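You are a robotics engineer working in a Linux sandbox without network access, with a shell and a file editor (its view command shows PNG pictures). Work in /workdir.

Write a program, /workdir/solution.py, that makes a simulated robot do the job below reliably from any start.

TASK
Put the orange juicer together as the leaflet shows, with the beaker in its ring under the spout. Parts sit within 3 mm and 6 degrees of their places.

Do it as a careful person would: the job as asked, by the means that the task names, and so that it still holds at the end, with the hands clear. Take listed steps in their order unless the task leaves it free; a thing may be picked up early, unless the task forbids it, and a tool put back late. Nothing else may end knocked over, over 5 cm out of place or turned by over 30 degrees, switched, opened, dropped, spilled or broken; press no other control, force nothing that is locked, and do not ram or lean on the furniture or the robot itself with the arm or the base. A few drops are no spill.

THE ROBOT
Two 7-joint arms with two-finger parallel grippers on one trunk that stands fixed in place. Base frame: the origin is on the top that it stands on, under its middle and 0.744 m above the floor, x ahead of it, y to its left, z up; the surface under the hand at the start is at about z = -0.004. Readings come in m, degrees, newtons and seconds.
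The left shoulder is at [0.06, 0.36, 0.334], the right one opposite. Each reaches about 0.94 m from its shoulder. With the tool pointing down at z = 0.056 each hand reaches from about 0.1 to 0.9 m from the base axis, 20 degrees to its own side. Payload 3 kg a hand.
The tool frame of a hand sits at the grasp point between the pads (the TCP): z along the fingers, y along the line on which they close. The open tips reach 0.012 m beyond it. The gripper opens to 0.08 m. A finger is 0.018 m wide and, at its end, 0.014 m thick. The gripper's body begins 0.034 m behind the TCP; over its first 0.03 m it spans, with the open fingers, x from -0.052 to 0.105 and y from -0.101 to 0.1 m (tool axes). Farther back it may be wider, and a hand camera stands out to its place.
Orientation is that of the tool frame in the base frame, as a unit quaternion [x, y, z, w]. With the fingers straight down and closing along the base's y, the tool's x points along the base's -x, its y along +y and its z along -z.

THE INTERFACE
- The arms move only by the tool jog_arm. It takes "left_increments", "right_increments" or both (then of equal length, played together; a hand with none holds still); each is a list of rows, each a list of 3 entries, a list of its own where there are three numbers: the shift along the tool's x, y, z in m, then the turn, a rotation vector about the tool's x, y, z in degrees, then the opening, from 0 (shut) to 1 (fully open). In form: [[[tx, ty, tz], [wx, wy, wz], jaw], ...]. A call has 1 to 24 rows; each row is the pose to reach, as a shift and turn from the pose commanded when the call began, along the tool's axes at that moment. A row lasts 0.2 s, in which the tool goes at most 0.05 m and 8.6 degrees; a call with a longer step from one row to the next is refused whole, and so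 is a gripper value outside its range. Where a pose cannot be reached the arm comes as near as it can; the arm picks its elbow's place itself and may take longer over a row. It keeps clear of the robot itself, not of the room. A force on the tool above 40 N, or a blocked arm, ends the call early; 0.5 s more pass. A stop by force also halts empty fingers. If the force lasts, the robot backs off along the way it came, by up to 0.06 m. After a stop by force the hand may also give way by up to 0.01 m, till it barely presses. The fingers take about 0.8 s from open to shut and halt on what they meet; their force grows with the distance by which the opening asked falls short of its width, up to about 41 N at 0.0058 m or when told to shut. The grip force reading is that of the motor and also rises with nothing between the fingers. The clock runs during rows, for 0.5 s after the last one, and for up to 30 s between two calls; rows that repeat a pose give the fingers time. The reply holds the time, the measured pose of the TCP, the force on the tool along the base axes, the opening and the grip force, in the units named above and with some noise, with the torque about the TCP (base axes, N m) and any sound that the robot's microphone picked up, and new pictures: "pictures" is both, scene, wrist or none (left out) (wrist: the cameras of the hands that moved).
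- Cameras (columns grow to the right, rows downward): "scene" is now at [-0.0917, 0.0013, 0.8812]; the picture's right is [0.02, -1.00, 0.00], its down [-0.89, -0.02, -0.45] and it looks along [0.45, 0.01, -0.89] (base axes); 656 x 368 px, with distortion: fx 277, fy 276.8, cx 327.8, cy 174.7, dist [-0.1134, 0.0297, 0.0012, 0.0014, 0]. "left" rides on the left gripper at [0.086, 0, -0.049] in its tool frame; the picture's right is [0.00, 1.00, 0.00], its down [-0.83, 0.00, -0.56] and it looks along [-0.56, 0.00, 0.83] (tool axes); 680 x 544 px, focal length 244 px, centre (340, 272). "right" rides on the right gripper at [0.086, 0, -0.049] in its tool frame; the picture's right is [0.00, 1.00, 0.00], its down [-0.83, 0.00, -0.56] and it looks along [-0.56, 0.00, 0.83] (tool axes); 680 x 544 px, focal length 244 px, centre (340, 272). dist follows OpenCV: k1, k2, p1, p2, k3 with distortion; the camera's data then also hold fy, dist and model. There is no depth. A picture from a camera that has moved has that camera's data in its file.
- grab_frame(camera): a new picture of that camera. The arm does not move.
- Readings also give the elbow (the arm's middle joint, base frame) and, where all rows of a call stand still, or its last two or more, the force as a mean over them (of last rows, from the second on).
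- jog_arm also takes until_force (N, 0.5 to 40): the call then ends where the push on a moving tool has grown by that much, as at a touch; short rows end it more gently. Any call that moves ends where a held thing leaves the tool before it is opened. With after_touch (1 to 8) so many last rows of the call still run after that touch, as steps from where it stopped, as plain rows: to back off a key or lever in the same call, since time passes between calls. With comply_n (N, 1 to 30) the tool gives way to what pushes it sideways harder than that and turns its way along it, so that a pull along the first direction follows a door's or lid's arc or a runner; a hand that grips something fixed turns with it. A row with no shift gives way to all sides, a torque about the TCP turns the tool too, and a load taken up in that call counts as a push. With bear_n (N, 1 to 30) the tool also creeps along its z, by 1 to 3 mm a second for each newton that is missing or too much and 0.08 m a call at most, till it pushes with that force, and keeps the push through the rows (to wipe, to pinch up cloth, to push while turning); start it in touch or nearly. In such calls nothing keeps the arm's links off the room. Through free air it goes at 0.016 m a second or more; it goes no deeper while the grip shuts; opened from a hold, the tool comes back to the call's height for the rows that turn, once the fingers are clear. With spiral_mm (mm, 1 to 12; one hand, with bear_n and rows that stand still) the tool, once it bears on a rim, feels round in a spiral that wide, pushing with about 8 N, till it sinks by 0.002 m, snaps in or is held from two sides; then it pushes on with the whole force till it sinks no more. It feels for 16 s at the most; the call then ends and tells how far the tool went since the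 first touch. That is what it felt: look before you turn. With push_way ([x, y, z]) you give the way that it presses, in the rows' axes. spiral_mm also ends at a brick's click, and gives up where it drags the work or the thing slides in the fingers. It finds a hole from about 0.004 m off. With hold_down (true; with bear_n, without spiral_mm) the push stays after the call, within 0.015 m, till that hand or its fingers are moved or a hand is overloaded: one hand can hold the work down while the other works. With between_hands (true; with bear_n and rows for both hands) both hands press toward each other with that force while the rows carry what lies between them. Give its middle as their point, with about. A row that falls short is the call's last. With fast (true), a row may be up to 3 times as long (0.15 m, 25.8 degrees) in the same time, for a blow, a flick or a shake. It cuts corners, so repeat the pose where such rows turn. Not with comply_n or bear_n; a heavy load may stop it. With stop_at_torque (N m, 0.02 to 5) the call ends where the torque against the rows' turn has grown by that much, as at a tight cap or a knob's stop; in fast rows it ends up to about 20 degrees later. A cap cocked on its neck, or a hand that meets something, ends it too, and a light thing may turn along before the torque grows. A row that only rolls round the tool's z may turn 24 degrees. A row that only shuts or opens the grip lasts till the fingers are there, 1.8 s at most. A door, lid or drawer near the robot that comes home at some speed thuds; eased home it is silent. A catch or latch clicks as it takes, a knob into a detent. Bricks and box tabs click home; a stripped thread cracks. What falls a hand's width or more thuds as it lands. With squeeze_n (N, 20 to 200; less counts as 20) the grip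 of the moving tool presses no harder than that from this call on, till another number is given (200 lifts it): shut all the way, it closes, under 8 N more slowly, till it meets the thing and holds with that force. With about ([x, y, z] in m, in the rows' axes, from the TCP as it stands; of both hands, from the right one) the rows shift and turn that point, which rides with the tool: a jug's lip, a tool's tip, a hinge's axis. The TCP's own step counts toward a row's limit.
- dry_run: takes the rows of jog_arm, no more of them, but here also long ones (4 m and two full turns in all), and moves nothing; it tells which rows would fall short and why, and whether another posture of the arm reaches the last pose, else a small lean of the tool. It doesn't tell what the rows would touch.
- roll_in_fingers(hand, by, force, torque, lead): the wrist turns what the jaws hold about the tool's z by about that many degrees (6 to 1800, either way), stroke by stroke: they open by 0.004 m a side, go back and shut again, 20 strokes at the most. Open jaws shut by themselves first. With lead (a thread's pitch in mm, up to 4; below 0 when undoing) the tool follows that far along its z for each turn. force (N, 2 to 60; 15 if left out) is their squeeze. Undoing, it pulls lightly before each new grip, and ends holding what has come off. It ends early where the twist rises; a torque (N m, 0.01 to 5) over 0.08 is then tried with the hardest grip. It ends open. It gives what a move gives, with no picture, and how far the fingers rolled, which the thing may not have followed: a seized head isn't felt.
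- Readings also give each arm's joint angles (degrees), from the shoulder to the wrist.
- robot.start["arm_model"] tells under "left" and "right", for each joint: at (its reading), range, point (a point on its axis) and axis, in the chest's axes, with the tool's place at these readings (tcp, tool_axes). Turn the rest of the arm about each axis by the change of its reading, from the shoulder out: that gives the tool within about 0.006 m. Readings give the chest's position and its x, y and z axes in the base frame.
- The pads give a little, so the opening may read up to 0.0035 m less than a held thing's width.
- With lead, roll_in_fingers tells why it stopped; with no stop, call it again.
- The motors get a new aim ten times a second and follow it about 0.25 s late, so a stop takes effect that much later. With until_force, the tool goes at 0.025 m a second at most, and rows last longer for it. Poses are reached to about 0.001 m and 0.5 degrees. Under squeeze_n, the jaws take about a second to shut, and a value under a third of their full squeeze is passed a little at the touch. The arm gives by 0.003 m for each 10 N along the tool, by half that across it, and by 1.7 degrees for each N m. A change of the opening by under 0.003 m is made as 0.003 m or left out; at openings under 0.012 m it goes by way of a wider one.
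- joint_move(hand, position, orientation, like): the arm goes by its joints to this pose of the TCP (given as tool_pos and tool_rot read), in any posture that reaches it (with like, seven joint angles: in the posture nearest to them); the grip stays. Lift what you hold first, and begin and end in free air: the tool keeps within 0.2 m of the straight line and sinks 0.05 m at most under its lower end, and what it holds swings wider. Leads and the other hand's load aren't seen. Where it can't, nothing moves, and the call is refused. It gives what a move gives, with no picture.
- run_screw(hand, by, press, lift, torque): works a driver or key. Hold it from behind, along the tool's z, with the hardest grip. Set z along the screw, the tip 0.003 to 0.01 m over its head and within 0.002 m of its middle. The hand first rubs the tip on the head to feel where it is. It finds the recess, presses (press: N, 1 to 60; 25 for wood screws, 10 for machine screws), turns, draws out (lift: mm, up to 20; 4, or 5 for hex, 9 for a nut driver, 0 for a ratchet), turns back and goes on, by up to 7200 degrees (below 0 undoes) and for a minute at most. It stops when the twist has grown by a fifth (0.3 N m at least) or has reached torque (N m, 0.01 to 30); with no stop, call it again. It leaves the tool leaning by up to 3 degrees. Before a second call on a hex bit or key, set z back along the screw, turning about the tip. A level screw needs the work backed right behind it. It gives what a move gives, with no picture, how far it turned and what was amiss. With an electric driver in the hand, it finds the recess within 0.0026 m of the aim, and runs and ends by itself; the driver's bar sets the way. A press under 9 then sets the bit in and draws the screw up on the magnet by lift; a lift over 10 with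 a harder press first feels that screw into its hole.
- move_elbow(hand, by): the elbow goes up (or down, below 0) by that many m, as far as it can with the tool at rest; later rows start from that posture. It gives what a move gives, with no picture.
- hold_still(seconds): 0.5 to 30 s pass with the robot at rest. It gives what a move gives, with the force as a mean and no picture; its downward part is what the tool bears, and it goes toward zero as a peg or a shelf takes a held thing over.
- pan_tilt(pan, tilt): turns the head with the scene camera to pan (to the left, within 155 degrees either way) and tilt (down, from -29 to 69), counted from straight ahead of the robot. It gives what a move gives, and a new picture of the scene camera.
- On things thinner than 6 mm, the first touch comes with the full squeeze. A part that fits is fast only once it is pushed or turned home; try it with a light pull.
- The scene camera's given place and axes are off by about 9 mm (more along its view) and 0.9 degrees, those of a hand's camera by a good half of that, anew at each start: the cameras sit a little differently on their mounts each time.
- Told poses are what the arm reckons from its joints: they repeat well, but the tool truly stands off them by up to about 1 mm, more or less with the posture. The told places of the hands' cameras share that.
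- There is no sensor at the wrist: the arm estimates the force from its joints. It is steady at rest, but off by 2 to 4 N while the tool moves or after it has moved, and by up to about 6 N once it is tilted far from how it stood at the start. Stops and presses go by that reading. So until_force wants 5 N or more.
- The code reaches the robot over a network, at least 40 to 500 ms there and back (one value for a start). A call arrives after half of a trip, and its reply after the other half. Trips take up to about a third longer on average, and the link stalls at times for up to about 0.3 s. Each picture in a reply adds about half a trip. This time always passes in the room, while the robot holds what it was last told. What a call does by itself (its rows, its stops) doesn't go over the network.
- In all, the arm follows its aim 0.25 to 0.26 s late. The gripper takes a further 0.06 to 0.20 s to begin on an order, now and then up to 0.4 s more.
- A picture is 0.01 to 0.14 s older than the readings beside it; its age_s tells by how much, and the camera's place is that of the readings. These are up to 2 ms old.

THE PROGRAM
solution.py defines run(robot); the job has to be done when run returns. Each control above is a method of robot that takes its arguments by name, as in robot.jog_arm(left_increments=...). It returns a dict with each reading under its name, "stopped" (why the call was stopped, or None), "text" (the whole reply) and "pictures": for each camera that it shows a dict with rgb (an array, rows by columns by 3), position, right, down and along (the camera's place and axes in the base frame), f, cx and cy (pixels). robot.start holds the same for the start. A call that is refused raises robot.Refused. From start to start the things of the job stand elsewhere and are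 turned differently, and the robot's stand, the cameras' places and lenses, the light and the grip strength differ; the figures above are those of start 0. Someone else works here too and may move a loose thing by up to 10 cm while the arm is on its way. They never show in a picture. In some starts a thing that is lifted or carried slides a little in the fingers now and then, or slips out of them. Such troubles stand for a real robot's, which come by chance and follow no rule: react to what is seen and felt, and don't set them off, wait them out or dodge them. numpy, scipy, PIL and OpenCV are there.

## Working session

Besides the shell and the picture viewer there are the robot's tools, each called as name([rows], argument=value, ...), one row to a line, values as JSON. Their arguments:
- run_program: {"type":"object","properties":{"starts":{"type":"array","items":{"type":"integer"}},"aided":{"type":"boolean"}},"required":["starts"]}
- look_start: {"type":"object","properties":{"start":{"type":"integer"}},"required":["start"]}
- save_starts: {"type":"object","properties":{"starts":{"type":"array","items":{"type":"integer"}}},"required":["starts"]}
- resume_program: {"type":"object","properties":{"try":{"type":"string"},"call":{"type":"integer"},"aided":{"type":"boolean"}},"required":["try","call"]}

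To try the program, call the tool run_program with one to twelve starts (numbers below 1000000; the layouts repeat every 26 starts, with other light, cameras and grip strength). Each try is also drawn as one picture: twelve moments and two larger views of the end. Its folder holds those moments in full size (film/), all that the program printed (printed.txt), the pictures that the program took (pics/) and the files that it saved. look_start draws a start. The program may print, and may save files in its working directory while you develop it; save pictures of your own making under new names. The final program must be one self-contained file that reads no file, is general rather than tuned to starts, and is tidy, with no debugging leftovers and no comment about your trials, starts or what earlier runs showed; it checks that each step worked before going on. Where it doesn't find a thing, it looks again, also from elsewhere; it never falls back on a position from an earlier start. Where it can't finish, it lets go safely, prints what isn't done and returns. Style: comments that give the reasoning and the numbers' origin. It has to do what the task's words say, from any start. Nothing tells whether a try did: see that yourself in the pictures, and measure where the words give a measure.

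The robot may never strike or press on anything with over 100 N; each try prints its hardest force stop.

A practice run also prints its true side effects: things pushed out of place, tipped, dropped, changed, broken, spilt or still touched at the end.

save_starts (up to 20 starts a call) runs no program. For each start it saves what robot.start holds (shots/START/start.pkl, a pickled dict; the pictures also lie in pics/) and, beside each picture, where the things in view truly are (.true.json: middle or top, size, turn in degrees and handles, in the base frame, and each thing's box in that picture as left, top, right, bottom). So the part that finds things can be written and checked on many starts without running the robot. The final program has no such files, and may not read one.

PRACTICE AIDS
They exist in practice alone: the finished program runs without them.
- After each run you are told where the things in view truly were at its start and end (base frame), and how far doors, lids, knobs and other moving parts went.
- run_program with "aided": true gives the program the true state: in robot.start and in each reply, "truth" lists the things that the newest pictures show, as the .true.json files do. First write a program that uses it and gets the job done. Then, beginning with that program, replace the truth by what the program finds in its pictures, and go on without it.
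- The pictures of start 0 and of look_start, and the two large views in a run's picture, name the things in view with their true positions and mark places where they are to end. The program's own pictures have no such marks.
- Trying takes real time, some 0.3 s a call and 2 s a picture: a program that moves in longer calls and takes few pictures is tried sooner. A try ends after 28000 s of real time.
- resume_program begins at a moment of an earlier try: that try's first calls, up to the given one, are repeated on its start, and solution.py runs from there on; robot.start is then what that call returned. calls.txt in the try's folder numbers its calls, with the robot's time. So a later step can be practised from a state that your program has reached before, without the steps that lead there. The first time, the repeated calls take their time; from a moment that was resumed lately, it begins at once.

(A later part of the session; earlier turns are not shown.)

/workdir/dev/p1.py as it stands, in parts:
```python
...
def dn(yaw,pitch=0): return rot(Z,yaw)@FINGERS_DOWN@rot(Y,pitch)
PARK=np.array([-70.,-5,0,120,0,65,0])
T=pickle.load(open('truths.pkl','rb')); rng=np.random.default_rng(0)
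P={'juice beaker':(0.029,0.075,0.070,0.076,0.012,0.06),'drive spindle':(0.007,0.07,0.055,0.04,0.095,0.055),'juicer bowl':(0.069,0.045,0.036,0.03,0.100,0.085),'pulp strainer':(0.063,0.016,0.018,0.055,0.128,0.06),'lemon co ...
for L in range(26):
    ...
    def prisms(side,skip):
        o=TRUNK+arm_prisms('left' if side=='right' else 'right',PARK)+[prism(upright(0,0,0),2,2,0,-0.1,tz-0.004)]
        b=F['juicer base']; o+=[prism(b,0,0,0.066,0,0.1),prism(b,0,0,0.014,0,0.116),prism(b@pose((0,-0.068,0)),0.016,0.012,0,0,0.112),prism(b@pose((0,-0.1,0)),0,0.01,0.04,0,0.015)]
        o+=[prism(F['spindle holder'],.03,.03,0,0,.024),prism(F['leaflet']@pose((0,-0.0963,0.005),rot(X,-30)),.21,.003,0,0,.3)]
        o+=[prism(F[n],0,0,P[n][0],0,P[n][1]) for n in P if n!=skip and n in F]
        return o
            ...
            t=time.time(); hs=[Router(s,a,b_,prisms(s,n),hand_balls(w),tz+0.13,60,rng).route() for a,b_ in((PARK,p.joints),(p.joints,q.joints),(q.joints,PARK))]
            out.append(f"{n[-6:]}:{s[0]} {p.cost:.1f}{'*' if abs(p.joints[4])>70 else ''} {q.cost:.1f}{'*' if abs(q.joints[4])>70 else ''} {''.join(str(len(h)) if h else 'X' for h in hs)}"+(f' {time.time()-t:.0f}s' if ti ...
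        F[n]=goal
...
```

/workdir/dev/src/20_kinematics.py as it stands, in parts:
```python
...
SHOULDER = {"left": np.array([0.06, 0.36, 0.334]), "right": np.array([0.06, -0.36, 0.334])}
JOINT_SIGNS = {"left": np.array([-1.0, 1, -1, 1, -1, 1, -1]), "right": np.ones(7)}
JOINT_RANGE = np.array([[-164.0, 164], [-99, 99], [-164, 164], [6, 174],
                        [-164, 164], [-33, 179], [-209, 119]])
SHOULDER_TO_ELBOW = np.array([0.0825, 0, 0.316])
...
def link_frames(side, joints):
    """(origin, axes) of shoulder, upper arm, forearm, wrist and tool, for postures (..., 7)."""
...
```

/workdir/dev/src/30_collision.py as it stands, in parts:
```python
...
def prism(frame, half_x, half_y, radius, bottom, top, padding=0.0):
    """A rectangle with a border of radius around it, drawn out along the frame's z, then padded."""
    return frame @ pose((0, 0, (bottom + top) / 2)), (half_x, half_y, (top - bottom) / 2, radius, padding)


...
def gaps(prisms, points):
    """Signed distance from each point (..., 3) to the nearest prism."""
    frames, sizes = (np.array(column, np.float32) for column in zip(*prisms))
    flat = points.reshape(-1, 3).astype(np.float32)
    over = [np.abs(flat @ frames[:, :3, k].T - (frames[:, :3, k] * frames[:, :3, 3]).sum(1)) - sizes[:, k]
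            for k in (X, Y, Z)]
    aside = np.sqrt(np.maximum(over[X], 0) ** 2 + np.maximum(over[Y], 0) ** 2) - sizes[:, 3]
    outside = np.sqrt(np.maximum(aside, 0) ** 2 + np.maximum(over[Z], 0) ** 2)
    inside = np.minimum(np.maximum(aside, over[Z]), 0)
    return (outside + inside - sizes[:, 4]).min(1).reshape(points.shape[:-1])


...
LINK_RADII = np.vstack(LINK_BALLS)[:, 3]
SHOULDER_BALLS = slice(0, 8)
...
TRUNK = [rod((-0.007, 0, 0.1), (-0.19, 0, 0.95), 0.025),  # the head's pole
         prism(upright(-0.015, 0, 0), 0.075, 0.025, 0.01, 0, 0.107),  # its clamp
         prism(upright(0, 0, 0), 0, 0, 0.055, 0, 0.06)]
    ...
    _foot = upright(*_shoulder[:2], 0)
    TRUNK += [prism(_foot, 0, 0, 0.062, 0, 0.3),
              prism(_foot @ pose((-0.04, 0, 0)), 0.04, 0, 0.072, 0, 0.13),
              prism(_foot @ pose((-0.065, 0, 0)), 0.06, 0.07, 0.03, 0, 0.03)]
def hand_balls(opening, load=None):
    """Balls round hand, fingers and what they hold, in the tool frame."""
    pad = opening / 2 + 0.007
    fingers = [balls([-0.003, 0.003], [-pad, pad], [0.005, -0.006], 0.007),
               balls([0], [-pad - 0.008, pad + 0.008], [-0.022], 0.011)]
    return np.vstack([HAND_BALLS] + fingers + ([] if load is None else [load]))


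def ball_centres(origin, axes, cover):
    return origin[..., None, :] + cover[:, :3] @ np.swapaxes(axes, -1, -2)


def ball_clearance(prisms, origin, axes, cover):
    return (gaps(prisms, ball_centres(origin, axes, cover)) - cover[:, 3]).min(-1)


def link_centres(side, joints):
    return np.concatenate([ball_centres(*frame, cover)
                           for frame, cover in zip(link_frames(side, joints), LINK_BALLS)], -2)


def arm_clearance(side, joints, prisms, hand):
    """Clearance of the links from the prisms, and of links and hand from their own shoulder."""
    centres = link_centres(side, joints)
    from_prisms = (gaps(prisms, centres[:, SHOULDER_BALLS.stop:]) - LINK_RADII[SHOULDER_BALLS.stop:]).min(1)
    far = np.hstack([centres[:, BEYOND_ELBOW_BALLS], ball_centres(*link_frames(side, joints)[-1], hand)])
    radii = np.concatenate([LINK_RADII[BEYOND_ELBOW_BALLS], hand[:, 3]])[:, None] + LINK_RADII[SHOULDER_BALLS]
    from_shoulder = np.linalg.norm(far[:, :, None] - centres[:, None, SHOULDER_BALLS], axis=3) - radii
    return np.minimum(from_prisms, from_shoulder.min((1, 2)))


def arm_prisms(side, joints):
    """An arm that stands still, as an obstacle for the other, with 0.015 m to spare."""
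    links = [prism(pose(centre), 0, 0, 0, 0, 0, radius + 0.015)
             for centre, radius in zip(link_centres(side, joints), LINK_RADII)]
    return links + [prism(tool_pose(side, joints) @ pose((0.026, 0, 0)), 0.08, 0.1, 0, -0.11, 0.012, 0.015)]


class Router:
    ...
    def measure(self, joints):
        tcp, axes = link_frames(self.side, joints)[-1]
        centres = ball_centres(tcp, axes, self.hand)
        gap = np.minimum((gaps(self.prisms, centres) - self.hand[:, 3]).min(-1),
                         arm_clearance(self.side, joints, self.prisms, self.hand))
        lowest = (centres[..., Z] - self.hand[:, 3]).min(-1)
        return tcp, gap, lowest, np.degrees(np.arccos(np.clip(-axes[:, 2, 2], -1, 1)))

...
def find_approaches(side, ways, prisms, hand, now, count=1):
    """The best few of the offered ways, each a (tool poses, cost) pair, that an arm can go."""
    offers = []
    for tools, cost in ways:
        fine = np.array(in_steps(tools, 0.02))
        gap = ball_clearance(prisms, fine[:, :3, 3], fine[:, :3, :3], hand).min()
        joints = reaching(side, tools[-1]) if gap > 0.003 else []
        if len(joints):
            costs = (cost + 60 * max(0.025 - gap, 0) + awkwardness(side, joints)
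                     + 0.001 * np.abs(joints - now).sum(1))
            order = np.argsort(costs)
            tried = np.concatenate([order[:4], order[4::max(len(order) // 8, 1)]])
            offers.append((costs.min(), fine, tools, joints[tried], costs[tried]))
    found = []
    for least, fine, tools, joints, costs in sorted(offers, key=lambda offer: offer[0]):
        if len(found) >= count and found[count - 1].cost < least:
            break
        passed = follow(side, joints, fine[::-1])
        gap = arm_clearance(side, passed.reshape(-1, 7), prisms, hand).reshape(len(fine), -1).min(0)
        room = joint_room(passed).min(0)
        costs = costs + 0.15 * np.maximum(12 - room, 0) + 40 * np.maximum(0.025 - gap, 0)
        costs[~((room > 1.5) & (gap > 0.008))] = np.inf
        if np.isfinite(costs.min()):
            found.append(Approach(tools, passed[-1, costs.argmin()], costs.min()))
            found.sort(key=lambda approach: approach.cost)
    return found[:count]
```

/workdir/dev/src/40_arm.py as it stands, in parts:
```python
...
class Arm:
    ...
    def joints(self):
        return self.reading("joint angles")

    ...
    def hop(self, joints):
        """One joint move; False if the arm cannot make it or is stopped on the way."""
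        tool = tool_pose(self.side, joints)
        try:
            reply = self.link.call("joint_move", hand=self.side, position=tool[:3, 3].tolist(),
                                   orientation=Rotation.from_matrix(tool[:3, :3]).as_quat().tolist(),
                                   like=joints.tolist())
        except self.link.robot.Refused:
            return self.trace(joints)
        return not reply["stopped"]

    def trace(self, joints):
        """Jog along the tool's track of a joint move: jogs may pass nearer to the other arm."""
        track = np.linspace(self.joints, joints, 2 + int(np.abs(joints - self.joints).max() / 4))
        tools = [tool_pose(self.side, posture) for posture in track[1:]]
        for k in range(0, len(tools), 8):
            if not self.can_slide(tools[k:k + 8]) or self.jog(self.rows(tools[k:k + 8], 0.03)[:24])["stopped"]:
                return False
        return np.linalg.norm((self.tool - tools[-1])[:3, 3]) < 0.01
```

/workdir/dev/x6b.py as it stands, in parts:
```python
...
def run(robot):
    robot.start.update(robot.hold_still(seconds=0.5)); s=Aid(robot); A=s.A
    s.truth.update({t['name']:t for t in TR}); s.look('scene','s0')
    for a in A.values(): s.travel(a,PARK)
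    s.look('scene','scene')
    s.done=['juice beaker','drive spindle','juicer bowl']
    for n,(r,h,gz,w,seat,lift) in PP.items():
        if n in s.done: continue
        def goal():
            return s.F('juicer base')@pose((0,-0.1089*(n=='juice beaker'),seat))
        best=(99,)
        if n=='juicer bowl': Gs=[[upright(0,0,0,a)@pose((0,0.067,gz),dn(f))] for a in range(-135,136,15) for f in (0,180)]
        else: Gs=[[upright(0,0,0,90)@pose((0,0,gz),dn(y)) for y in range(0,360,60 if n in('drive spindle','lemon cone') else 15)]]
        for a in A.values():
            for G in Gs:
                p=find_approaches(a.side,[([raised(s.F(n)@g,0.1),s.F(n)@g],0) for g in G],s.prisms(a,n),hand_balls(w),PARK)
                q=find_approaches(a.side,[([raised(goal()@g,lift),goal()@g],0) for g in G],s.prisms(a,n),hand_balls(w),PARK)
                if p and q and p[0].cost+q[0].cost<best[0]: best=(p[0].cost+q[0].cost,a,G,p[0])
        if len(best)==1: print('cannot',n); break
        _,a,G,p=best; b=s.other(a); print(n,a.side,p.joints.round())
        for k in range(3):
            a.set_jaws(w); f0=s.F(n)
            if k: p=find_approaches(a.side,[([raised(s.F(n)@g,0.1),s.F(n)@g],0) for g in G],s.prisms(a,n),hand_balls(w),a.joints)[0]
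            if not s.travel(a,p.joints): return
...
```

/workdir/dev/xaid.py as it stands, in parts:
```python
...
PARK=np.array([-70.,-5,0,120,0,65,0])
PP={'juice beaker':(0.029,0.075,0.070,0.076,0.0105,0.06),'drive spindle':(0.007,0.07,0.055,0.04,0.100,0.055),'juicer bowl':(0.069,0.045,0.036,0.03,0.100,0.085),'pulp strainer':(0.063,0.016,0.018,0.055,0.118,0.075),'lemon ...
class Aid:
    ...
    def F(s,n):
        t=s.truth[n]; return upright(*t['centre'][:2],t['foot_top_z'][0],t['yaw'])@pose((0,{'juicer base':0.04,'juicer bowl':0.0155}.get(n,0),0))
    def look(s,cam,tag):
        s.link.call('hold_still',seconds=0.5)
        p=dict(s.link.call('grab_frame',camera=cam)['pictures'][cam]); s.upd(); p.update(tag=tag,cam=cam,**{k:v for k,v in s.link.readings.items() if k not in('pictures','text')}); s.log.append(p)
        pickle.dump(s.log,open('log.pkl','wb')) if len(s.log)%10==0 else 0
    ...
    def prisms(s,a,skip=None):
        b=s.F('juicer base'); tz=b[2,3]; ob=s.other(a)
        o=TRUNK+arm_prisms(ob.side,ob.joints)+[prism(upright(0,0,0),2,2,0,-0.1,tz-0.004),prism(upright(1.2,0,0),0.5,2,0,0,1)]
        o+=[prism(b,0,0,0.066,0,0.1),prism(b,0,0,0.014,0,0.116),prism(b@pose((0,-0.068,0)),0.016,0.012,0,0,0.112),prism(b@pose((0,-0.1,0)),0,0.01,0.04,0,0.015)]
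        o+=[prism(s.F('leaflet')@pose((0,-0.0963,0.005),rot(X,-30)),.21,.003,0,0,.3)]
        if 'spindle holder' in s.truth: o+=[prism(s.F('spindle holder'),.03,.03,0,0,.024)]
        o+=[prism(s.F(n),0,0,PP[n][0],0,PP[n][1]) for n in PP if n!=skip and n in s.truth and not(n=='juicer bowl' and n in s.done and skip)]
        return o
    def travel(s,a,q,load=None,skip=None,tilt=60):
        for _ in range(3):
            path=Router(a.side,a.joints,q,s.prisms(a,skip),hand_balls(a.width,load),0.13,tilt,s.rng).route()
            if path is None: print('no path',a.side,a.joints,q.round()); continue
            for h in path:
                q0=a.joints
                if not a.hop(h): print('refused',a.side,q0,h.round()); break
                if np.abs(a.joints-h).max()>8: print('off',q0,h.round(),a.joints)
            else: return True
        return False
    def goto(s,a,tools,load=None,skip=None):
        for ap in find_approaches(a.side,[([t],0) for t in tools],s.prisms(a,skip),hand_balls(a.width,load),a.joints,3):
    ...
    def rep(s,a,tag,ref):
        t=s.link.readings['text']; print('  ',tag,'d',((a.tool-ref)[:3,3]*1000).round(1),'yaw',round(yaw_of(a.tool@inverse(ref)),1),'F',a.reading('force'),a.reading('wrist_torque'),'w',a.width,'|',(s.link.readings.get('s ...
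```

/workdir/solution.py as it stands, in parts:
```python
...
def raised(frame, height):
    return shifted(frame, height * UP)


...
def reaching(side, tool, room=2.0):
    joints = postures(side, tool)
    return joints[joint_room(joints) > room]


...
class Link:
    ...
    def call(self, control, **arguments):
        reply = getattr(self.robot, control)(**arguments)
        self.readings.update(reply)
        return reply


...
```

View /tmp/m.png

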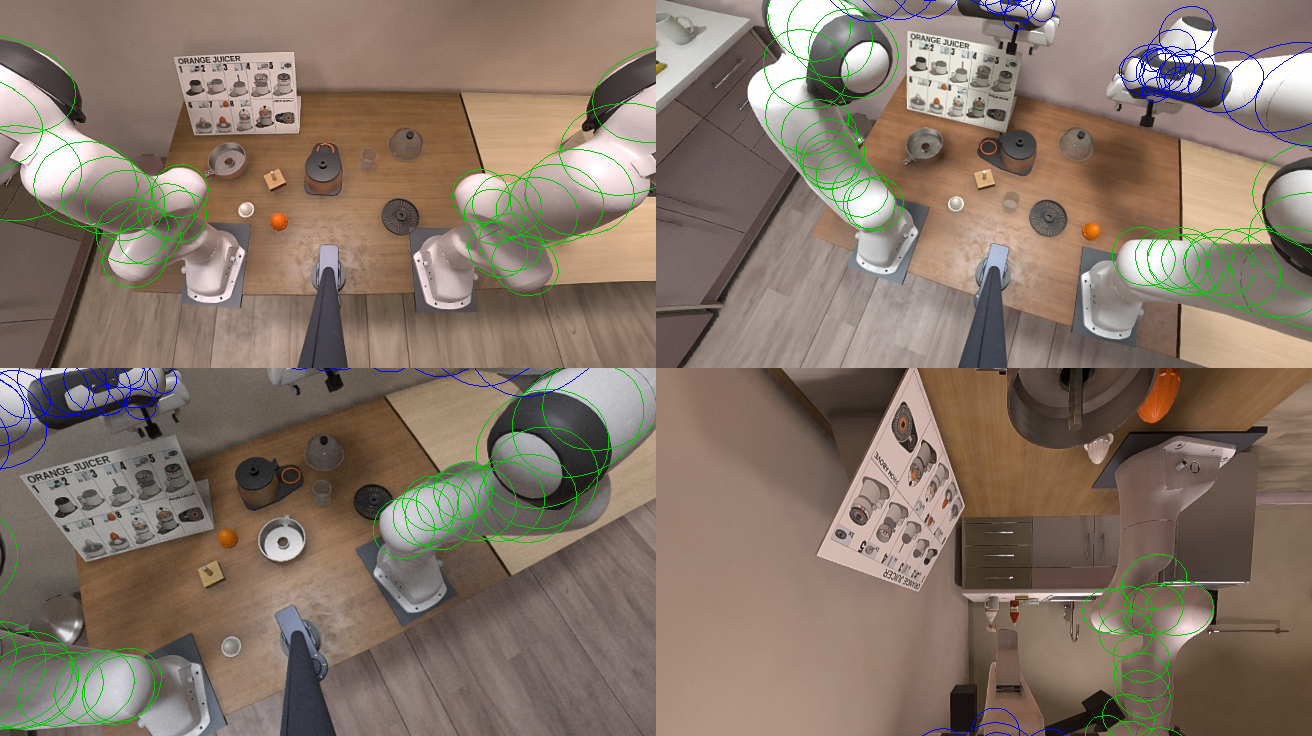

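```bash
cd /workdir/dev; python - <<'E'
s=open('src/40_arm.py').read()
i=s.index('    def trace(')
s=s[:i].rstrip()+'\n\n\n'
s=s.replace("            return self.trace(joints)\n","            return False\n").replace("False if the arm cannot make it or is stopped on the way","False if the robot refuses it or is stopped on the way")
open('src/40_arm.py','w').write(s)
s=open('src/20_kinematics.py').read()
s=s.replace("[6, 174],\n                        [-164, 164], [-33, 179], [-209, 119]])","[6, 170],\n                        [-164, 164], [-33, 179], [-209, 119]])  # the elbow folds shut at 170")
open('src/20_kinematics.py','w').write(s)
s=open('src/30_collision.py').read()
s=s.replace("with 0.015 m to spare","with 0.005 m to spare").replace("radius + 0.015)","radius + 0.005)")
open('src/30_collision.py','w').write(s)
s=open('p1.py').read()
s=s.replace("PARK=np.array([-70.","PARK=np.array([-130.").replace("for n in P if n!=skip and n in F]","for n in P if n!=skip and n in F and not(n=='juicer bowl' and skip in('pulp strainer','lemon cone','orange cone'))]")
s=s.replace("0.076,0.012,0.06)","0.076,0.0105,0.06)").replace("0.04,0.095,0.055)","0.04,0.100,0.055)").replace("0.065,0.144,0.05)","0.06,0.135,0.06)").replace("0.08,0.147,0.06)","0.075,0.138,0.07)").replace("0.055,0.128,0.06)","0.055,0.119,0.075)")
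s=s.replace("out.append(f\"{n[-6:]}:{s[0]}","(max(p.cost,q.cost)>2.6 or not all(hs) or max(abs(p.joints[4]),abs(q.joints[4]))>70) and out.append(f\"{n[-6:]}:{s[0]}")
open('p1.py','w').write(s)
E
time python p1.py
```

```text
0 
1 r bowl:l 1.5* 1.5 323 | n cone:RELAY l99/2 r99/2
2 r bowl:l 1.5* 1.8 334 | rainer:r 2.4* 1.5 434
3 n cone:r 2.7 1.8 534
4 rainer:r 2.5* 1.5 434
5 
6 r bowl:l 1.8* 1.6 324 | rainer:r 3.2* 1.5 424
7 r bowl:l 1.4* 1.5 333 | rainer:r 2.2* 1.5 424
8 beaker:RELAY l1/99 r2/99 | r bowl:l 1.5* 1.5 323 | e cone:r 2.7 1.3 324
9 pindle:r 4.4 0.6 524 | rainer:r 4.2* 1.6 424
10 rainer:l 3.0 1.5 513 | n cone:l 4.4* 1.8 XX3 6s
11 rainer:l 3.4 1.5 414 | e cone:RELAY l99/1 r99/2
12 rainer:r 3.0* 1.5 324
13 
14 beaker:r 0.5 2.9 425 | r bowl:l 1.6* 1.5 332 | rainer:r 3.5* 1.6 434
15 r bowl:l 1.5* 1.6 324 | n cone:l 1.4 2.8 324
16 rainer:r 2.5* 1.5 424
17 
18 r bowl:l 0.4 3.3 213 | rainer:r 2.4* 1.6 534
19 r bowl:l 1.7* 1.6 323 | rainer:r 3.5* 1.5 634 2s
20 r bowl:l 1.6* 2.0 424 | rainer:r 3.8* 1.6 524 | e cone:r 2.8 1.5 324
21 rainer:r 4.7* 1.6 524 | e cone:RELAY l99/5 r99/2
22 r bowl:l 1.6* 1.5 333
23 beaker:l 1.1 2.9 424 | rainer:r 2.8* 1.3 324 | n cone:r 2.8 1.6 524
24 r bowl:l 1.4* 1.5 434 | n cone:RELAY l99/2 r99/2
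25 r bowl:r 2.6 1.6 524 | rainer:r 2.2* 1.6 424 | n cone:RELAY l99/99 r99/2
real	2m2.321s
user	2m17.124s
sys	0m10.968s
```

```bash
cd /workdir/dev; sed -i 's/PARK=np.array(\[-70\./PARK=np.array([-130./' xaid.py
python - <<'E'
s=open('x6b.py').read()
s=s.replace("    s.look('scene','scene')\n","    s.look('scene','scene'); s.look('left','park'); s.look('right','park')\n    for pan in (125,-125,0): s.link.call('pan_tilt',pan=pan,tilt=55 if pan else 63); s.look('scene','pan')\n")
s=s.replace("raised(s.F(n)@g,0.1)","raised(s.F(n)@g,0.07)")
open('x6b.py','w').write(s)
E
cat src/[1-4]0_*.py xaid.py x6b.py > ../solution.py
```

```text
(no output)
```

resume_program(try="010_start13", call=270, aided=true)

```text
start 13: the program ran to its end; ended at 451 s after 29 calls; force stops 0; side effects: none; picture: runs/012_start13/film.png
truly, at the start (base frame, m): juicer base middle [0.509, -0.035, 0.052], turned -101.0 degrees; juice beaker middle [0.296, -0.017, 0.032], turned -109.0 degrees; drive spindle middle [0.246, 0.141, 0.034], turned -125.0 degrees; juicer bowl middle [0.265, 0.323, 0.017], turned -111.0 degrees; pulp strainer middle [0.229, -0.305, 0.002], turned -162.0 degrees; lemon cone middle [0.386, 0.139, 0.016], turned -20.0 degrees; orange cone middle [0.118, -0.058, 0.021], turned -60.0 degrees; dust cover middle [0.593, -0.247, 0.038], turned 140.0 degrees; leaflet middle [0.564, 0.322, 0.127], turned -90.0 degrees
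truly, at the end (base frame, m): juicer base middle [0.509, -0.035, 0.052], turned -101.0 degrees; juice beaker middle [0.441, -0.023, 0.042], turned -58.0 degrees; drive spindle middle [0.548, -0.043, 0.129], turned 135.0 degrees; juicer bowl middle [0.535, -0.04, 0.117], turned -100.0 degrees; pulp strainer middle [0.229, -0.305, 0.002], turned -162.0 degrees; lemon cone middle [0.386, 0.139, 0.016], turned -20.0 degrees; orange cone middle [0.118, -0.058, 0.021], turned -60.0 degrees; dust cover middle [0.593, -0.247, 0.038], turned 140.0 degrees
off [-65.1  -5.   -4.8 119.8  -0.5  65.4   0.4] [-130.   -5.    0.  120.    0.   65.    0.] [-120.4   -5.    -9.3  119.9   -0.9   65.3    0.6]
pulp strainer left [ 74.  43.   2.  94.  -2.  43. -25.]
refused left [ 52.3  13.9   8.9  85.8  -4.2  54.7 -29.7] [ 74.  43.   2.  94.  -2.  43. -25.]
refused left [ 52.3  13.9   8.9  85.8  -4.2  54.7 -29.7] [ 74.  43.   2.  94.  -2.  43. -25.]
refused left [ 52.3  13.9   8.9  85.8  -4.2  54.7 -29.7] [ 74.  43.   2.  94.  -2.  43. -25.]
```

```bash
cd /workdir/dev; cat > /tmp/t.py <<'E'
exec(''.join(open(f'/workdir/dev/src/{f}').read() for f in ('10_geometry.py','20_kinematics.py','30_collision.py')))
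np.set_printoptions(precision=3,suppress=True,linewidth=200)
H=hand_balls(.055)
for nm,side,q0,q1,pk in (('ref','left',[52.3,13.9,8.9,85.8,-4.2,54.7,-29.7],[74,43,2,94,-2,43,-25],-121),('ref','left',[52.1,15.8,15.7,110.9,-5.2,54.1,-9.6],[67,21,10,112,-5,48,0],-62),('ok','left',[52.1,15.8,15.7,110.9,-5.2,54.1,-9.6],[75,15,4,120,-1,45,0],-62),('ok','left',[75,15,4,120,-1,45,0],[63,10,19,127,-5,43,5],-62),('ref','left',[42.8,15.2,-3.1,120.2,0.3,46.5,-2.9],[79,33,-2,113,2,34,-5],-62),('ref','right',[43.5,11.8,4.1,103.6,-3.9,47.5,-23.8],[75,40,3,101,-3,39,-35],-62)):
    q=np.linspace(q0,q1,12); o=arm_prisms('left' if side=='right' else 'right',np.array([pk,-5,-8,120,0,65,0.])); F=link_frames(side,q)[-1]
    C=link_centres(side,q); g=gaps(TRUNK+o,C)-LINK_RADII; g[:,:8]=1
    print(nm,F[0][-1],'hand',ball_clearance(TRUNK+o,*F,H)[-3:],'links',g.min(1)[-3:],g[-1].argmin(), 'tooly',F[1][-1][:2,1])
    col=SHOULDER['left' if side=='right' else 'right']; print('   horizontal to column: wrist',np.linalg.norm((link_frames(side,q)[2][0][-1]-col)[:2]).round(3),'hand',(np.linalg.norm((ball_centres(*F,H)[-1]-col)[:,:2],axis=1)-H[:,3]).min().round(3),'links',(np.linalg.norm((C[-1]-col)[:,:2],axis=1)-LINK_RADII).min().round(3))
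E
python /tmp/t.py; cd ../runs/012_start13; ls pics; python - <<'E'
import cv2,glob,numpy as np
f=sorted(glob.glob('pics/*.png'))[1:]; ims=[cv2.resize(cv2.imread(x),(492,300)) for x in f][:6]
cv2.imwrite('/tmp/m.png',np.vstack([np.hstack(ims[:3]),np.hstack(ims[3:6])]))
E
```

```text
ref [ 0.229 -0.305  0.078] hand [0.051 0.032 0.012] links [0.052 0.042 0.026] 22 tooly [ 0.978 -0.207]
   horizontal to column: wrist 0.205 hand 0.084 links 0.099
ref [ 0.204 -0.236  0.193] hand [0.004 0.004 0.006] links [-0.006 -0.011 -0.014] 27 tooly [0.984 0.178]
   horizontal to column: wrist 0.245 hand 0.097 links 0.111
ok [ 0.171 -0.209  0.198] hand [0.019 0.023 0.029] links [ 0.001 -0.007 -0.013] 25 tooly [0.983 0.181]
   horizontal to column: wrist 0.257 hand 0.11 links 0.12
ok [ 0.138 -0.182  0.204] hand [0.048 0.05  0.051] links [-0.007 -0.006 -0.004] 25 tooly [0.986 0.168]
   horizontal to column: wrist 0.277 hand 0.136 links 0.122
ref [ 0.198 -0.237  0.075] hand [0.08  0.048 0.022] links [ 0.061  0.027 -0.003] 22 tooly [0.987 0.162]
   horizontal to column: wrist 0.239 hand 0.094 links 0.108
ref [0.2   0.285 0.07 ] hand [0.063 0.042 0.028] links [ 0.004 -0.003 -0.033] 22 tooly [-0.909 -0.417]
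   horizontal to column: wrist 0.204 hand 0.098 links 0.089
315_scene.json
315_scene.png
319_scene.json
319_scene.png
321_left.json
321_left.png
323_right.json
323_right.png
324_scene.json
324_scene.png
326_scene.json
326_scene.png
327_scene.json
327_scene.png
329_scene.json
329_scene.png
330_scene.json
330_scene.png
332_scene.json
332_scene.png
```

View /tmp/m.png

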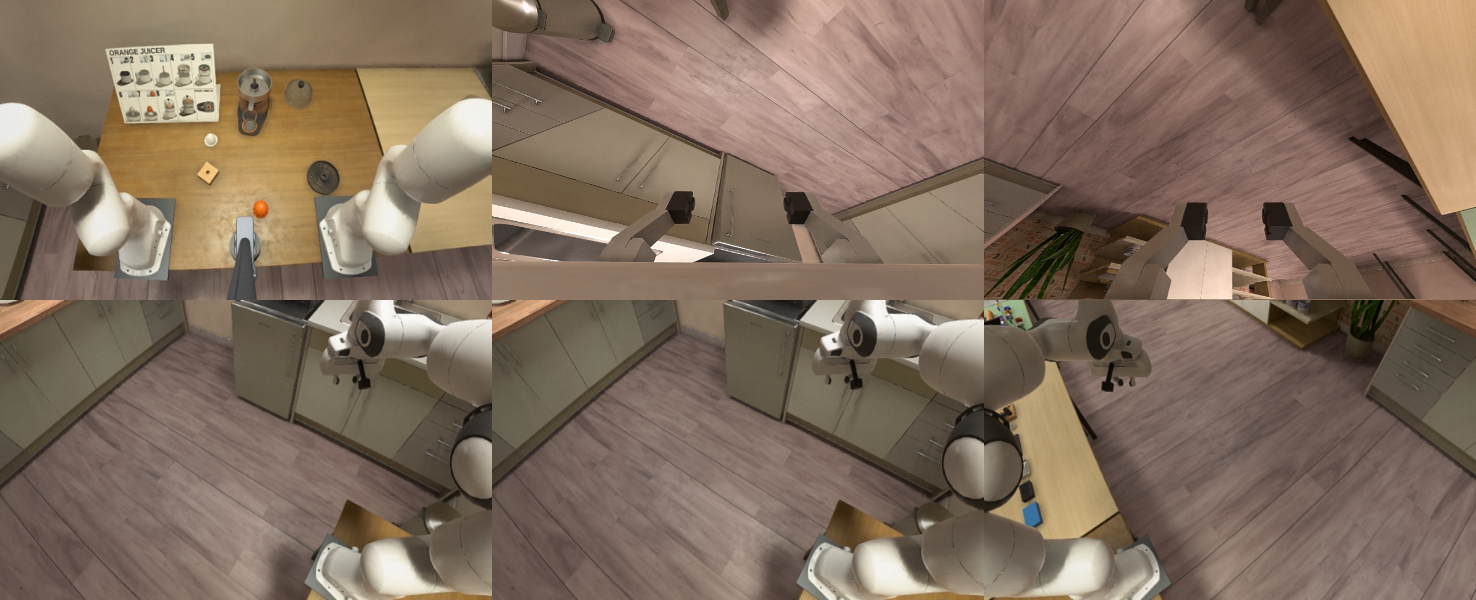

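```bash
cd /workdir/dev; python - <<'E'
s=open('src/30_collision.py').read()
s=s.replace('"""Signed distance from each point (..., 3) to the nearest prism."""','"""Signed distances (..., prisms) from points (..., 3) to the prisms."""')
s=s.replace("(outside + inside - sizes[:, 4]).min(1).reshape(points.shape[:-1])","(outside + inside - sizes[:, 4]).reshape(points.shape[:-1] + (-1,))")
s=s.replace('''    return (gaps(prisms, ball_centres(origin, axes, cover)) - cover[:, 3]).min(-1)''','''    """Clearances (..., prisms) of a set of balls from each prism."""
    return (gaps(prisms, ball_centres(origin, axes, cover)) - cover[:, 3:]).min(-2)''')
s=s.replace("(gaps(prisms, centres[:, SHOULDER_BALLS.stop:]) - LINK_RADII[SHOULDER_BALLS.stop:]).min(1)","gaps(prisms, centres[:, SHOULDER_BALLS.stop:]).min(2) - LINK_RADII[SHOULDER_BALLS.stop:]").replace("np.minimum(from_prisms, from_shoulder","np.minimum(from_prisms.min(1), from_shoulder")
s=s.replace("(gaps(self.prisms, centres) - self.hand[:, 3]).min(-1)","(gaps(self.prisms, centres).min(-1) - self.hand[:, 3]).min(-1)")
s=s.replace("""fine[:, :3, :3], hand).min()
        joints = reaching(side, tools[-1]) if gap > 0.003 else []""","""fine[:, :3, :3], hand).min(0)
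        joints = reaching(side, tools[-1]) if gap.min() > 0.003 else []""").replace("60 * max(0.025 - gap, 0)","40 * np.maximum(0.025 - gap, 0).sum()")
s=s.replace("with 0.005 m to spare","with 0.015 m to spare").replace("radius + 0.005)","radius + 0.015)")
s=s.replace("prism(_foot, 0, 0, 0.062, 0, 0.3)","prism(_foot, 0, 0, 0.07, 0, 0.3)").replace("0.04, 0, 0.072, 0, 0.13)","0.04, 0, 0.082, 0, 0.135)")
open('src/30_collision.py','w').write(s)
s=open('xaid.py').read()
s=s.replace("            else: return True\n","            else: return True\n            if np.abs(h-q).max()<1e-6: return False\n")
open('xaid.py','w').write(s)
s=open('x6b.py').read()
i=s.index("; s.look('left','park')"); j=s.index("    s.done=")
s=s[:i]+'\n'+s[j:]
open('x6b.py','w').write(s)
E
cat src/[1-4]0_*.py xaid.py x6b.py > ../solution.py
```

```text
(no output)
```

resume_program(try="010_start13", call=270, aided=true)

```text
start 13: the program ran to its end; ended at 550 s after 90 calls; force stops 0; side effects: none; picture: runs/013_start13/film.png
truly, at the start (base frame, m): juicer base middle [0.509, -0.035, 0.052], turned -101.0 degrees; juice beaker middle [0.296, -0.017, 0.032], turned -109.0 degrees; drive spindle middle [0.246, 0.141, 0.034], turned -125.0 degrees; juicer bowl middle [0.265, 0.323, 0.017], turned -111.0 degrees; pulp strainer middle [0.229, -0.305, 0.002], turned -162.0 degrees; lemon cone middle [0.386, 0.139, 0.016], turned -20.0 degrees; orange cone middle [0.118, -0.058, 0.021], turned -60.0 degrees; dust cover middle [0.593, -0.247, 0.038], turned 140.0 degrees; leaflet middle [0.564, 0.322, 0.127], turned -90.0 degrees
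truly, at the end (base frame, m): juicer base middle [0.509, -0.035, 0.052], turned -101.0 degrees; juice beaker middle [0.441, -0.023, 0.042], turned -58.0 degrees; drive spindle middle [0.548, -0.042, 0.129], turned 139.0 degrees; juicer bowl middle [0.535, -0.04, 0.117], turned -101.0 degrees; pulp strainer middle [0.549, -0.043, 0.124], turned -26.0 degrees; lemon cone middle [0.386, 0.139, 0.016], turned -20.0 degrees; orange cone middle [0.118, -0.058, 0.021], turned -60.0 degrees; dust cover middle [0.593, -0.247, 0.038], turned 140.0 degrees
pulp strainer left [ 74.  43.   2.  94.  -2.  43. -55.]
   up 0.0309 d [0.  0.3 0. ] yaw 0.1 F [-0.7 -0.4 -1.1] [-0.03 -0.03  0.  ] w 0.0309 |  | ['taken']
['taken']
   touch 1.8 0.0 0 d [ 1.3 -0.3  4.2] yaw -0.2 F [-0.4  0.1  0.6] [0.04 0.04 0.22] w 0.0309 | the force on the tool changed by as much as w | ['stops so far: 1, the hardest at 40 N']
   touch -1.8 0.0 0 d [-0.9 -0.2 20.3] yaw 0.2 F [-0.5  0.7 -1.3] [-0.03 -0.2   0.05] w 0.0309 | the force on the tool changed by as much as w | ['stops so far: 1, the hardest at 40 N']
   touch 0.0 1.8 0 d [0.3 1.5 4.8] yaw 0.2 F [-1.2  0.8  0. ] [-0.11 -0.05  0.13] w 0.0309 | the force on the tool changed by as much as w | ['stops so far: 1, the hardest at 40 N']
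   touch 0.0 -1.8 0 d [ 0.1 -2.2 23.6] yaw 0.1 F [-0.5  1.9 -2.4] [-0.04  0.05  0.04] w 0.0313 | the force on the tool changed by as much as w | ['stops so far: 1, the hardest at 40 N']
   touch 3.6 0.0 0 d [ 2.6 -0.3 22. ] yaw 0.0 F [-2.4 -0.2 -0.4] [ 0.03 -0.02  0.08] w 0.0313 | the force on the tool changed by as much as w | ['stops so far: 1, the hardest at 40 N']
   touch -3.6 0.0 0 d [-2.   0.  22.2] yaw 0.0 F [ 2.4 -0.6 -0.8] [ 0.04 -0.22  0.  ] w 0.0313 | the force on the tool changed by as much as w | ['stops so far: 1, the hardest at 40 N']
   touch 0.0 3.6 0 d [-0.1  3.2 24. ] yaw 0.0 F [-0.4 -0.6 -0.5] [-0.02  0.03  0.12] w 0.0313 | the force on the tool changed by as much as w | ['stops so far: 1, the hardest at 40 N']
   touch 0.0 -3.6 0 d [ 0.2 -2.8 26.3] yaw -0.4 F [-0.5  1.  -0.3] [ 0.11 -0.01  0.12] w 0.0313 | the force on the tool changed by as much as w | ['stops so far: 1, the hardest at 40 N']
   touch 0.0 0.0 0 d [ 0.9 -0.1  2.5] yaw 0.0 F [-1.3  1.1  0.3] [-0.17 -0.09  0.09] w 0.0309 | the force on the tool changed by as much as w | ['stops so far: 1, the hardest at 40 N']
   press d [ 1.3 -0.2  2.3] yaw 0.0 F [-2.9  2.  12.9] [ 0.04 -0.02  0.06] w 0.0309 |  | ['stops so far: 1, the hardest at 40 N']
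    {'name': 'pulp strainer', 'centre': [0.549, -0.043, 0.124], 'size': [0.126, 0.126, 0.016], 'yaw': -26.0, 'tilt': 0, 'foot_top_z': [0.116, 0.132]} [0.509, -0.035, 0.052] -101.0 [-0.006, 0.11]
cannot lemon cone
```

```bash
cd /workdir/dev; tail -3 ../runs/013_start13/calls.txt; python - <<'E'
s=open('xaid.py').read()
s=s.replace("(0.063,0.016,0.018,0.055,0.119,0.075)","(0.063,0.008,0.018,0.055,0.122,0.075)").replace("(0.063,0.016,0.018,0.055,0.118,0.075)","(0.063,0.008,0.018,0.055,0.122,0.075)").replace("0.06,0.135,0.06)","0.06,0.138,0.06)").replace("0.075,0.138,0.07)","0.075,0.141,0.07)").replace("'stopped'))][:3]","'stop'))][:3]")
open('xaid.py','w').write(s)
s=open('x6b.py').read()
s=s.replace("'juicer bowl']\n","'juicer bowl','pulp strainer']\n")
open('x6b.py','w').write(s)
E
grep -n "^PP" xaid.py; cat src/[1-4]0_*.py xaid.py x6b.py > ../solution.py
```

```text
358 548.5 s joint_move
359 549.6 s hold_still
360 549.7 s grab_frame
7:PP={'juice beaker':(0.029,0.075,0.070,0.076,0.0105,0.06),'drive spindle':(0.007,0.07,0.055,0.04,0.100,0.055),'juicer bowl':(0.069,0.045,0.036,0.03,0.100,0.085),'pulp strainer':(0.063,0.008,0.018,0.055,0.122,0.075),'lemon cone':(0.027,0.043,0.016,0.06,0.138,0.06),'orange cone':(0.029,0.054,0.023,0.075,0.141,0.07),'dust cover':(0.069,0.088,0.083,0.05,0.145,0.075)}
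```

resume_program(try="013_start13", call=360, aided=true)

```text
start 13: the program ran to its end; ended at 930 s after 254 calls; force stops 0; side effects: none; picture: runs/014_start13/film.png
truly, at the start (base frame, m): juicer base middle [0.509, -0.035, 0.052], turned -101.0 degrees; juice beaker middle [0.296, -0.017, 0.032], turned -109.0 degrees; drive spindle middle [0.246, 0.141, 0.034], turned -125.0 degrees; juicer bowl middle [0.265, 0.323, 0.017], turned -111.0 degrees; pulp strainer middle [0.229, -0.305, 0.002], turned -162.0 degrees; lemon cone middle [0.386, 0.139, 0.016], turned -20.0 degrees; orange cone middle [0.118, -0.058, 0.021], turned -60.0 degrees; dust cover middle [0.593, -0.247, 0.038], turned 140.0 degrees; leaflet middle [0.564, 0.322, 0.127], turned -90.0 degrees
truly, at the end (base frame, m): juicer base middle [0.509, -0.035, 0.052], turned -101.0 degrees; juice beaker middle [0.441, -0.023, 0.042], turned -58.0 degrees; juicer bowl middle [0.533, -0.039, 0.117], turned -101.0 degrees; pulp strainer middle [0.548, -0.042, 0.124], turned -26.0 degrees; orange cone middle [0.547, -0.042, 0.162], turned -11.0 degrees; dust cover middle [0.548, -0.042, 0.176], turned 109.0 degrees
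ged by as much as w | []
   touch 0.0 0.0 0 d [-0.4 -0.4 -1.7] yaw 0.0 F [-1.3 -1.3  0.1] [ 0.07 -0.07  0.27] w 0.0568 | the force on the tool changed by as much as w | []
   press d [-0.1 -0.6 -1.7] yaw 0.0 F [-5.6  2.4 11.5] [0.17 0.02 0.27] w 0.0568 |  | []
    {'name': 'orange cone', 'centre': [0.548, -0.043, 0.162], 'size': [0.058, 0.058, 0.054], 'yaw': -11.0, 'tilt': 0, 'foot_top_z': [0.135, 0.189]} [0.509, -0.035, 0.052] -101.0 [-0.006, 0.11]
dust cover right [  6.  16.   6. 128.  -3.  36.  -6.]
   up 0.0252 d [ 0.4  0.7 -0.1] yaw 0.0 F [-1.9 -0.6  0.5] [ 0.11 -0.42 -0.01] w 0.0252 |  | ['taken']
['taken']
off [ -33.7    9.9   38.8  138.4   79.6  101.6 -145.1] [-56.   5.  29. 133.  63. 103. -95.] [-46.8   4.5  20.1 133.1  62.9 103.3 -95.6]
off [-46.8   4.5  20.1 133.1  62.9 103.3 -95.6] [-93.  -0.  15. 127.  31.  84. -48.] [-67.9   0.1 -10.3 126.4  31.3  84.1 -47.7]
   touch 1.8 0.0 0 d [ 1.7 -0.4 -7.7] yaw 0.1 F [-1.3 -0.7  2.4] [ 0.   -0.11  0.02] w 0.0252 |  the force on the tool changed by as much as  | []
   touch -1.8 0.0 0 d [-1.7 -0.3 -7.9] yaw 0.1 F [-2.9 -0.9  1.4] [ 0.08 -0.34  0.05] w 0.0252 |  the force on the tool changed by as much as  | []
   touch 0.0 1.8 0 d [ 0.1  1.6 -7.9] yaw -0.0 F [-0.8 -0.7  1.3] [-0.09 -0.18 -0.06] w 0.0252 |  the force on the tool changed by as much as  | []
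   touch 0.0 -1.8 0 d [ 0.6 -2.  -1.4] yaw -0.0 F [-0.7 -0.1 -2.2] [-0.11 -0.21 -0.1 ] w 0.0252 |  the force on the tool changed by as much as  | []
   touch 3.6 0.0 0 d [ 3.   0.6 -1.8] yaw -0.4 F [0.1 0.9 0.2] [-0.25 -0.01 -0.19] w 0.0252 |  the force on the tool changed by as much as  | []
   touch -3.6 0.0 0 d [-3.6 -0.1 -1.1] yaw -0.0 F [-0.4 -1.1 -0.7] [-0.18 -0.06 -0.02] w 0.0252 |  the force on the tool changed by as much as  | []
   touch 0.0 3.6 0 d [ 0.2  4.2 -0.4] yaw -0.0 F [-2.5 -1.4  0.6] [ 0.19 -0.27  0.07] w 0.0252 |  the force on the tool changed by as much as  | []
   touch 0.0 -3.6 0 d [ 0.2 -3.2 -1.4] yaw -0.0 F [-3.2 -0.1 -0.8] [-0.1  -0.29  0.01] w 0.0252 |  the force on the tool changed by as much as  | []
   touch 0.0 0.0 0 d [ 0.5  0.  -7.8] yaw -0.0 F [-1.5 -0.3 -0.2] [-0.12 -0.21 -0.05] w 0.0252 |  the force on the tool changed by as much as  | []
   press d [ 0.3  0.5 -7.9] yaw 0.1 F [-4.6 -1.3 11.3] [-0.21 -0.13 -0.09] w 0.0252 |  | []
    {'name': 'dust cover', 'centre': [0.548, -0.042, 0.176], 'size': [0.138, 0.138, 0.088], 'yaw': 109.0, 'tilt': 0, 'foot_top_z': [0.132, 0.22]} [0.509, -0.035, 0.052] -101.0 [-0.006, 0.11]
```

```bash
cd /workdir/runs/014_start13; grep -v "^off" printed.txt | sed -e 's/ *the force on the tool changed by as much as w\?/F/' -e 's/| \[\]//' | cut -c1-170 | head -34;  python - <<'E'
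import pickle
L=pickle.load(open('log.pkl','rb'))
print([(i,p['cam'][0],p['tag']) for i,p in enumerate(L)])
for r in ('013','010'):
  L=pickle.load(open(f'../{r}_start13/log.pkl','rb'))
  print([(i,p['cam'][0],p['tag']) for i,p in enumerate(L)])
E
```

```text
lemon cone left [ 33.   8.   1. 157.  -1.  15.  45.]
   up 0.0408 d [-0.1 -0.2  0.1] yaw 0.3 F [-1.6  0.  -0.6] [ 0.08 -0.12  0.08] w 0.0408 |  | ['taken']
['taken']
   touch 1.2 0.0 0 d [ 1.1  0.1 -0.3] yaw -0.0 F [-0.7  0.9  0.2] [-0.16  0.04  0.17] w 0.0408 |F 
   touch -1.2 0.0 0 d [-1.3  0.4 -0.2] yaw 0.1 F [-0.8  0.9  0.1] [-0.15 -0.13  0.05] w 0.0408 |F 
   touch 0.0 1.2 0 d [ 0.7  1.  -0.2] yaw -0.0 F [-0.2 -1.1  0.5] [0.03 0.03 0.11] w 0.0408 |F 
   touch 0.0 -1.2 0 d [ 0.5 -0.7 -0.4] yaw -0.0 F [-2.  -0.1  0.5] [-0.09 -0.15  0.16] w 0.0408 |F 
   touch 2.4 0.0 0 d [ 1.4 -0.2 -0.4] yaw -0.0 F [-1.7 -0.1  1.3] [-0.01 -0.19  0.17] w 0.0408 |F 
   touch -2.4 0.0 0 d [-1.   0.7 -0.8] yaw 0.1 F [1.9 0.9 1.8] [ 0.04 -0.15  0.18] w 0.0408 |F 
   touch 0.0 2.4 0 d [ 0.6  1.4 -0.6] yaw -0.0 F [-1.7 -0.7  0.3] [ 0.01 -0.07  0.15] w 0.0408 |F 
   touch 0.0 -2.4 0 d [ 0.2 -1.3  1.8] yaw -0.0 F [-1.3  2.7  1. ] [ 0.04 -0.2   0.08] w 0.0408 |F 
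   touch 0.0 0.0 5 d [ 0.7 -0.3 -0.6] yaw 4.8 F [-0.2 -0.5  1. ] [ 0.07 -0.06  0.19] w 0.0408 |F 
   touch 0.0 0.0 -10 d [ 0.2 -0.1 27.3] yaw -9.7 F [-0.7 -0.1 -0.4] [-0.08  0.    0.14] w 0.0408 |F 
   touch 0.0 0.0 15 d [ 0.1  0.5 27.3] yaw 14.8 F [-1.5 -0.1  1.1] [-0.05 -0.17  0.17] w 0.0408 |F 
   touch 0.0 0.0 30 d [ 0.6 -0.7 28. ] yaw 30.2 F [-1.7  0.   1. ] [ 0.08 -0.24  0.09] w 0.0408 |F 
   touch 0.0 0.0 0 d [ 0.2  0.5 -1. ] yaw -0.1 F [-1.1 -0.5  0.6] [ 0.   -0.12  0.2 ] w 0.0408 |F 
   twist d [ 0.   0.4 -0.9] yaw -16.3 F [-0.6 -0.1  0. ] [-0.1  0.   0.5] w 0.0408 | the torque grew by the amount asked; the comm 
   press d [ 0.1  0.3 -1. ] yaw -16.3 F [-4.7  3.1 10.1] [0.01 0.02 0.48] w 0.0408 |  
    {'name': 'lemon cone', 'centre': [0.548, -0.043, 0.154], 'size': [0.054, 0.054, 0.043], 'yaw': -51.0, 'tilt': 0, 'foot_top_z': [0.132, 0.175]} [0.509, -0.035, 0.052] 
orange cone left [ 78.  10.   4. 152.  -2.  19. -97.]
   up 0.0568 d [ 0.1 -0.4  0.2] yaw -0.0 F [-1.5  0.  -1.2] [ 0.   -0.1   0.12] w 0.0568 |  | ['taken']
['taken']
   touch 2.4 0.0 0 d [ 2.7  0.2 -0.8] yaw 0.0 F [-1.9 -0.8  1.2] [ 0.19 -0.17  0.07] w 0.0568 |F 
   touch -2.4 0.0 0 d [-1.6 -0.5 -1.2] yaw 0.0 F [0.3 0.1 0.7] [-0.03 -0.05  0.31] w 0.0568 |F 
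   touch 0.0 2.4 0 d [-1.1  1.7 -0.6] yaw 0.0 F [-1.4 -0.7  0.4] [-0.27  0.    0.12] w 0.0568 |F 
   touch 0.0 -2.4 0 d [-0.6 -1.7 -1. ] yaw 0.0 F [-1.7  1.4  1.1] [0.   0.04 0.15] w 0.0568 |F 
   touch 4.8 0.0 0 d [ 4.4  0.2 30.8] yaw 0.0 F [-1.5 -1.   0.2] [ 0.05 -0.15  0.14] w 0.0568 |F 
   touch -4.8 0.0 0 d [-3.2 -0.2 -1.1] yaw 0.0 F [-0.9 -0.3  0.9] [-0.13 -0.31  0.2 ] w 0.0568 |F 
   touch 0.0 4.8 0 d [ 0.2  4.1 30.7] yaw 0.0 F [-3.5 -0.5  1.4] [ 0.06 -0.44  0.18] w 0.0568 |F 
   touch 0.0 -4.8 0 d [ 0.9 -5.5 31. ] yaw 0.0 F [-1.7 -0.5  0.9] [-0.11 -0.15  0.1 ] w 0.0568 |F 
   touch 0.0 0.0 0 d [-0.4 -0.4 -1.7] yaw 0.0 F [-1.3 -1.3  0.1] [ 0.07 -0.07  0.27] w 0.0568 |F 
   press d [-0.1 -0.6 -1.7] yaw 0.0 F [-5.6  2.4 11.5] [0.17 0.02 0.27] w 0.0568 |  
    {'name': 'orange cone', 'centre': [0.548, -0.043, 0.162], 'size': [0.058, 0.058, 0.054], 'yaw': -11.0, 'tilt': 0, 'foot_top_z': [0.135, 0.189]} [0.509, -0.035, 0.052]
dust cover right [  6.  16.   6. 128.  -3.  36.  -6.]
[(0, 's', 's0'), (1, 's', 'scene'), (2, 'l', 'lemon cone hover'), (3, 'l', 'lemon cone low'), (4, 'l', 'lemon cone open'), (5, 'l', 'lemon cone held'), (6, 'l', 'lemon cone over'), (7, 'l', 'lemon cone near'), (8, 'l', 'lemon cone touch'), (9, 'l', 'lemon cone twisted'), (10, 'l', 'lemon cone left'), (11, 's', 'lemon cone scene'), (12, 'l', 'orange cone hover'), (13, 'l', 'orange cone low'), (14, 'l', 'orange cone open'), (15, 'l', 'orange cone held'), (16, 'l', 'orange cone over'), (17, 'l', 'orange cone near'), (18, 'l', 'orange cone touch'), (19, 'l', 'orange cone left'), (20, 's', 'orange cone scene'), (21, 'r', 'dust cover hover'), (22, 'r', 'dust cover low'), (23, 'r', 'dust cover open'), (24, 'r', 'dust cover held'), (25, 'l', 'dust cover -50'), (26, 'l', 'dust cover -100'), (27, 'r', 'dust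 cover over'), (28, 'r', 'dust cover near'), (29, 'r', 'dust cover touch'), (30, 'r', 'dust cover left'), (31, 's', 'dust cover scene')]
[(0, 's', 's0'), (1, 's', 'scene'), (2, 'l', 'pulp strainer hover'), (3, 'l', 'pulp strainer low'), (4, 'l', 'pulp strainer open'), (5, 'l', 'pulp strainer held'), (6, 'r', 'pulp strainer -50'), (7, 'r', 'pulp strainer -100'), (8, 'l', 'pulp strainer over'), (9, 'l', 'pulp strainer near'), (10, 'l', 'pulp strainer touch'), (11, 'l', 'pulp strainer left'), (12, 's', 'pulp strainer scene')]
[(0, 's', 'scene'), (1, 'l', 'juice beaker hover'), (2, 'l', 'juice beaker low'), (3, 'l', 'juice beaker open'), (4, 'l', 'juice beaker held'), (5, 'l', 'juice beaker over'), (6, 'l', 'juice beaker near'), (7, 'l', 'juice beaker touch'), (8, 'l', 'juice beaker left'), (9, 's', 'juice beaker scene'), (10, 'r', 'drive spindle hover'), (11, 'r', 'drive spindle low'), (12, 'r', 'drive spindle open'), (13, 'r', 'drive spindle held'), (14, 'l', 'drive spindle -100'), (15, 'r', 'drive spindle over'), (16, 'r', 'drive spindle near'), (17, 'r', 'drive spindle touch'), (18, 'r', 'drive spindle twisted'), (19, 'r', 'drive spindle left'), (20, 's', 'drive spindle scene'), (21, 'r', 'juicer bowl hover'), (22, 'r', 'juicer bowl low'), (23, 'r', 'juicer bowl open'), (24, 'r', 'juicer bowl held'), (25, 'r', 'juicer bowl over'), (26, 'r', 'juicer bowl near'), (27, 'r', 'juicer bowl touch'), (28, 'r', 'juicer bowl left'), (29, 's', 'juicer bowl scene')]
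```

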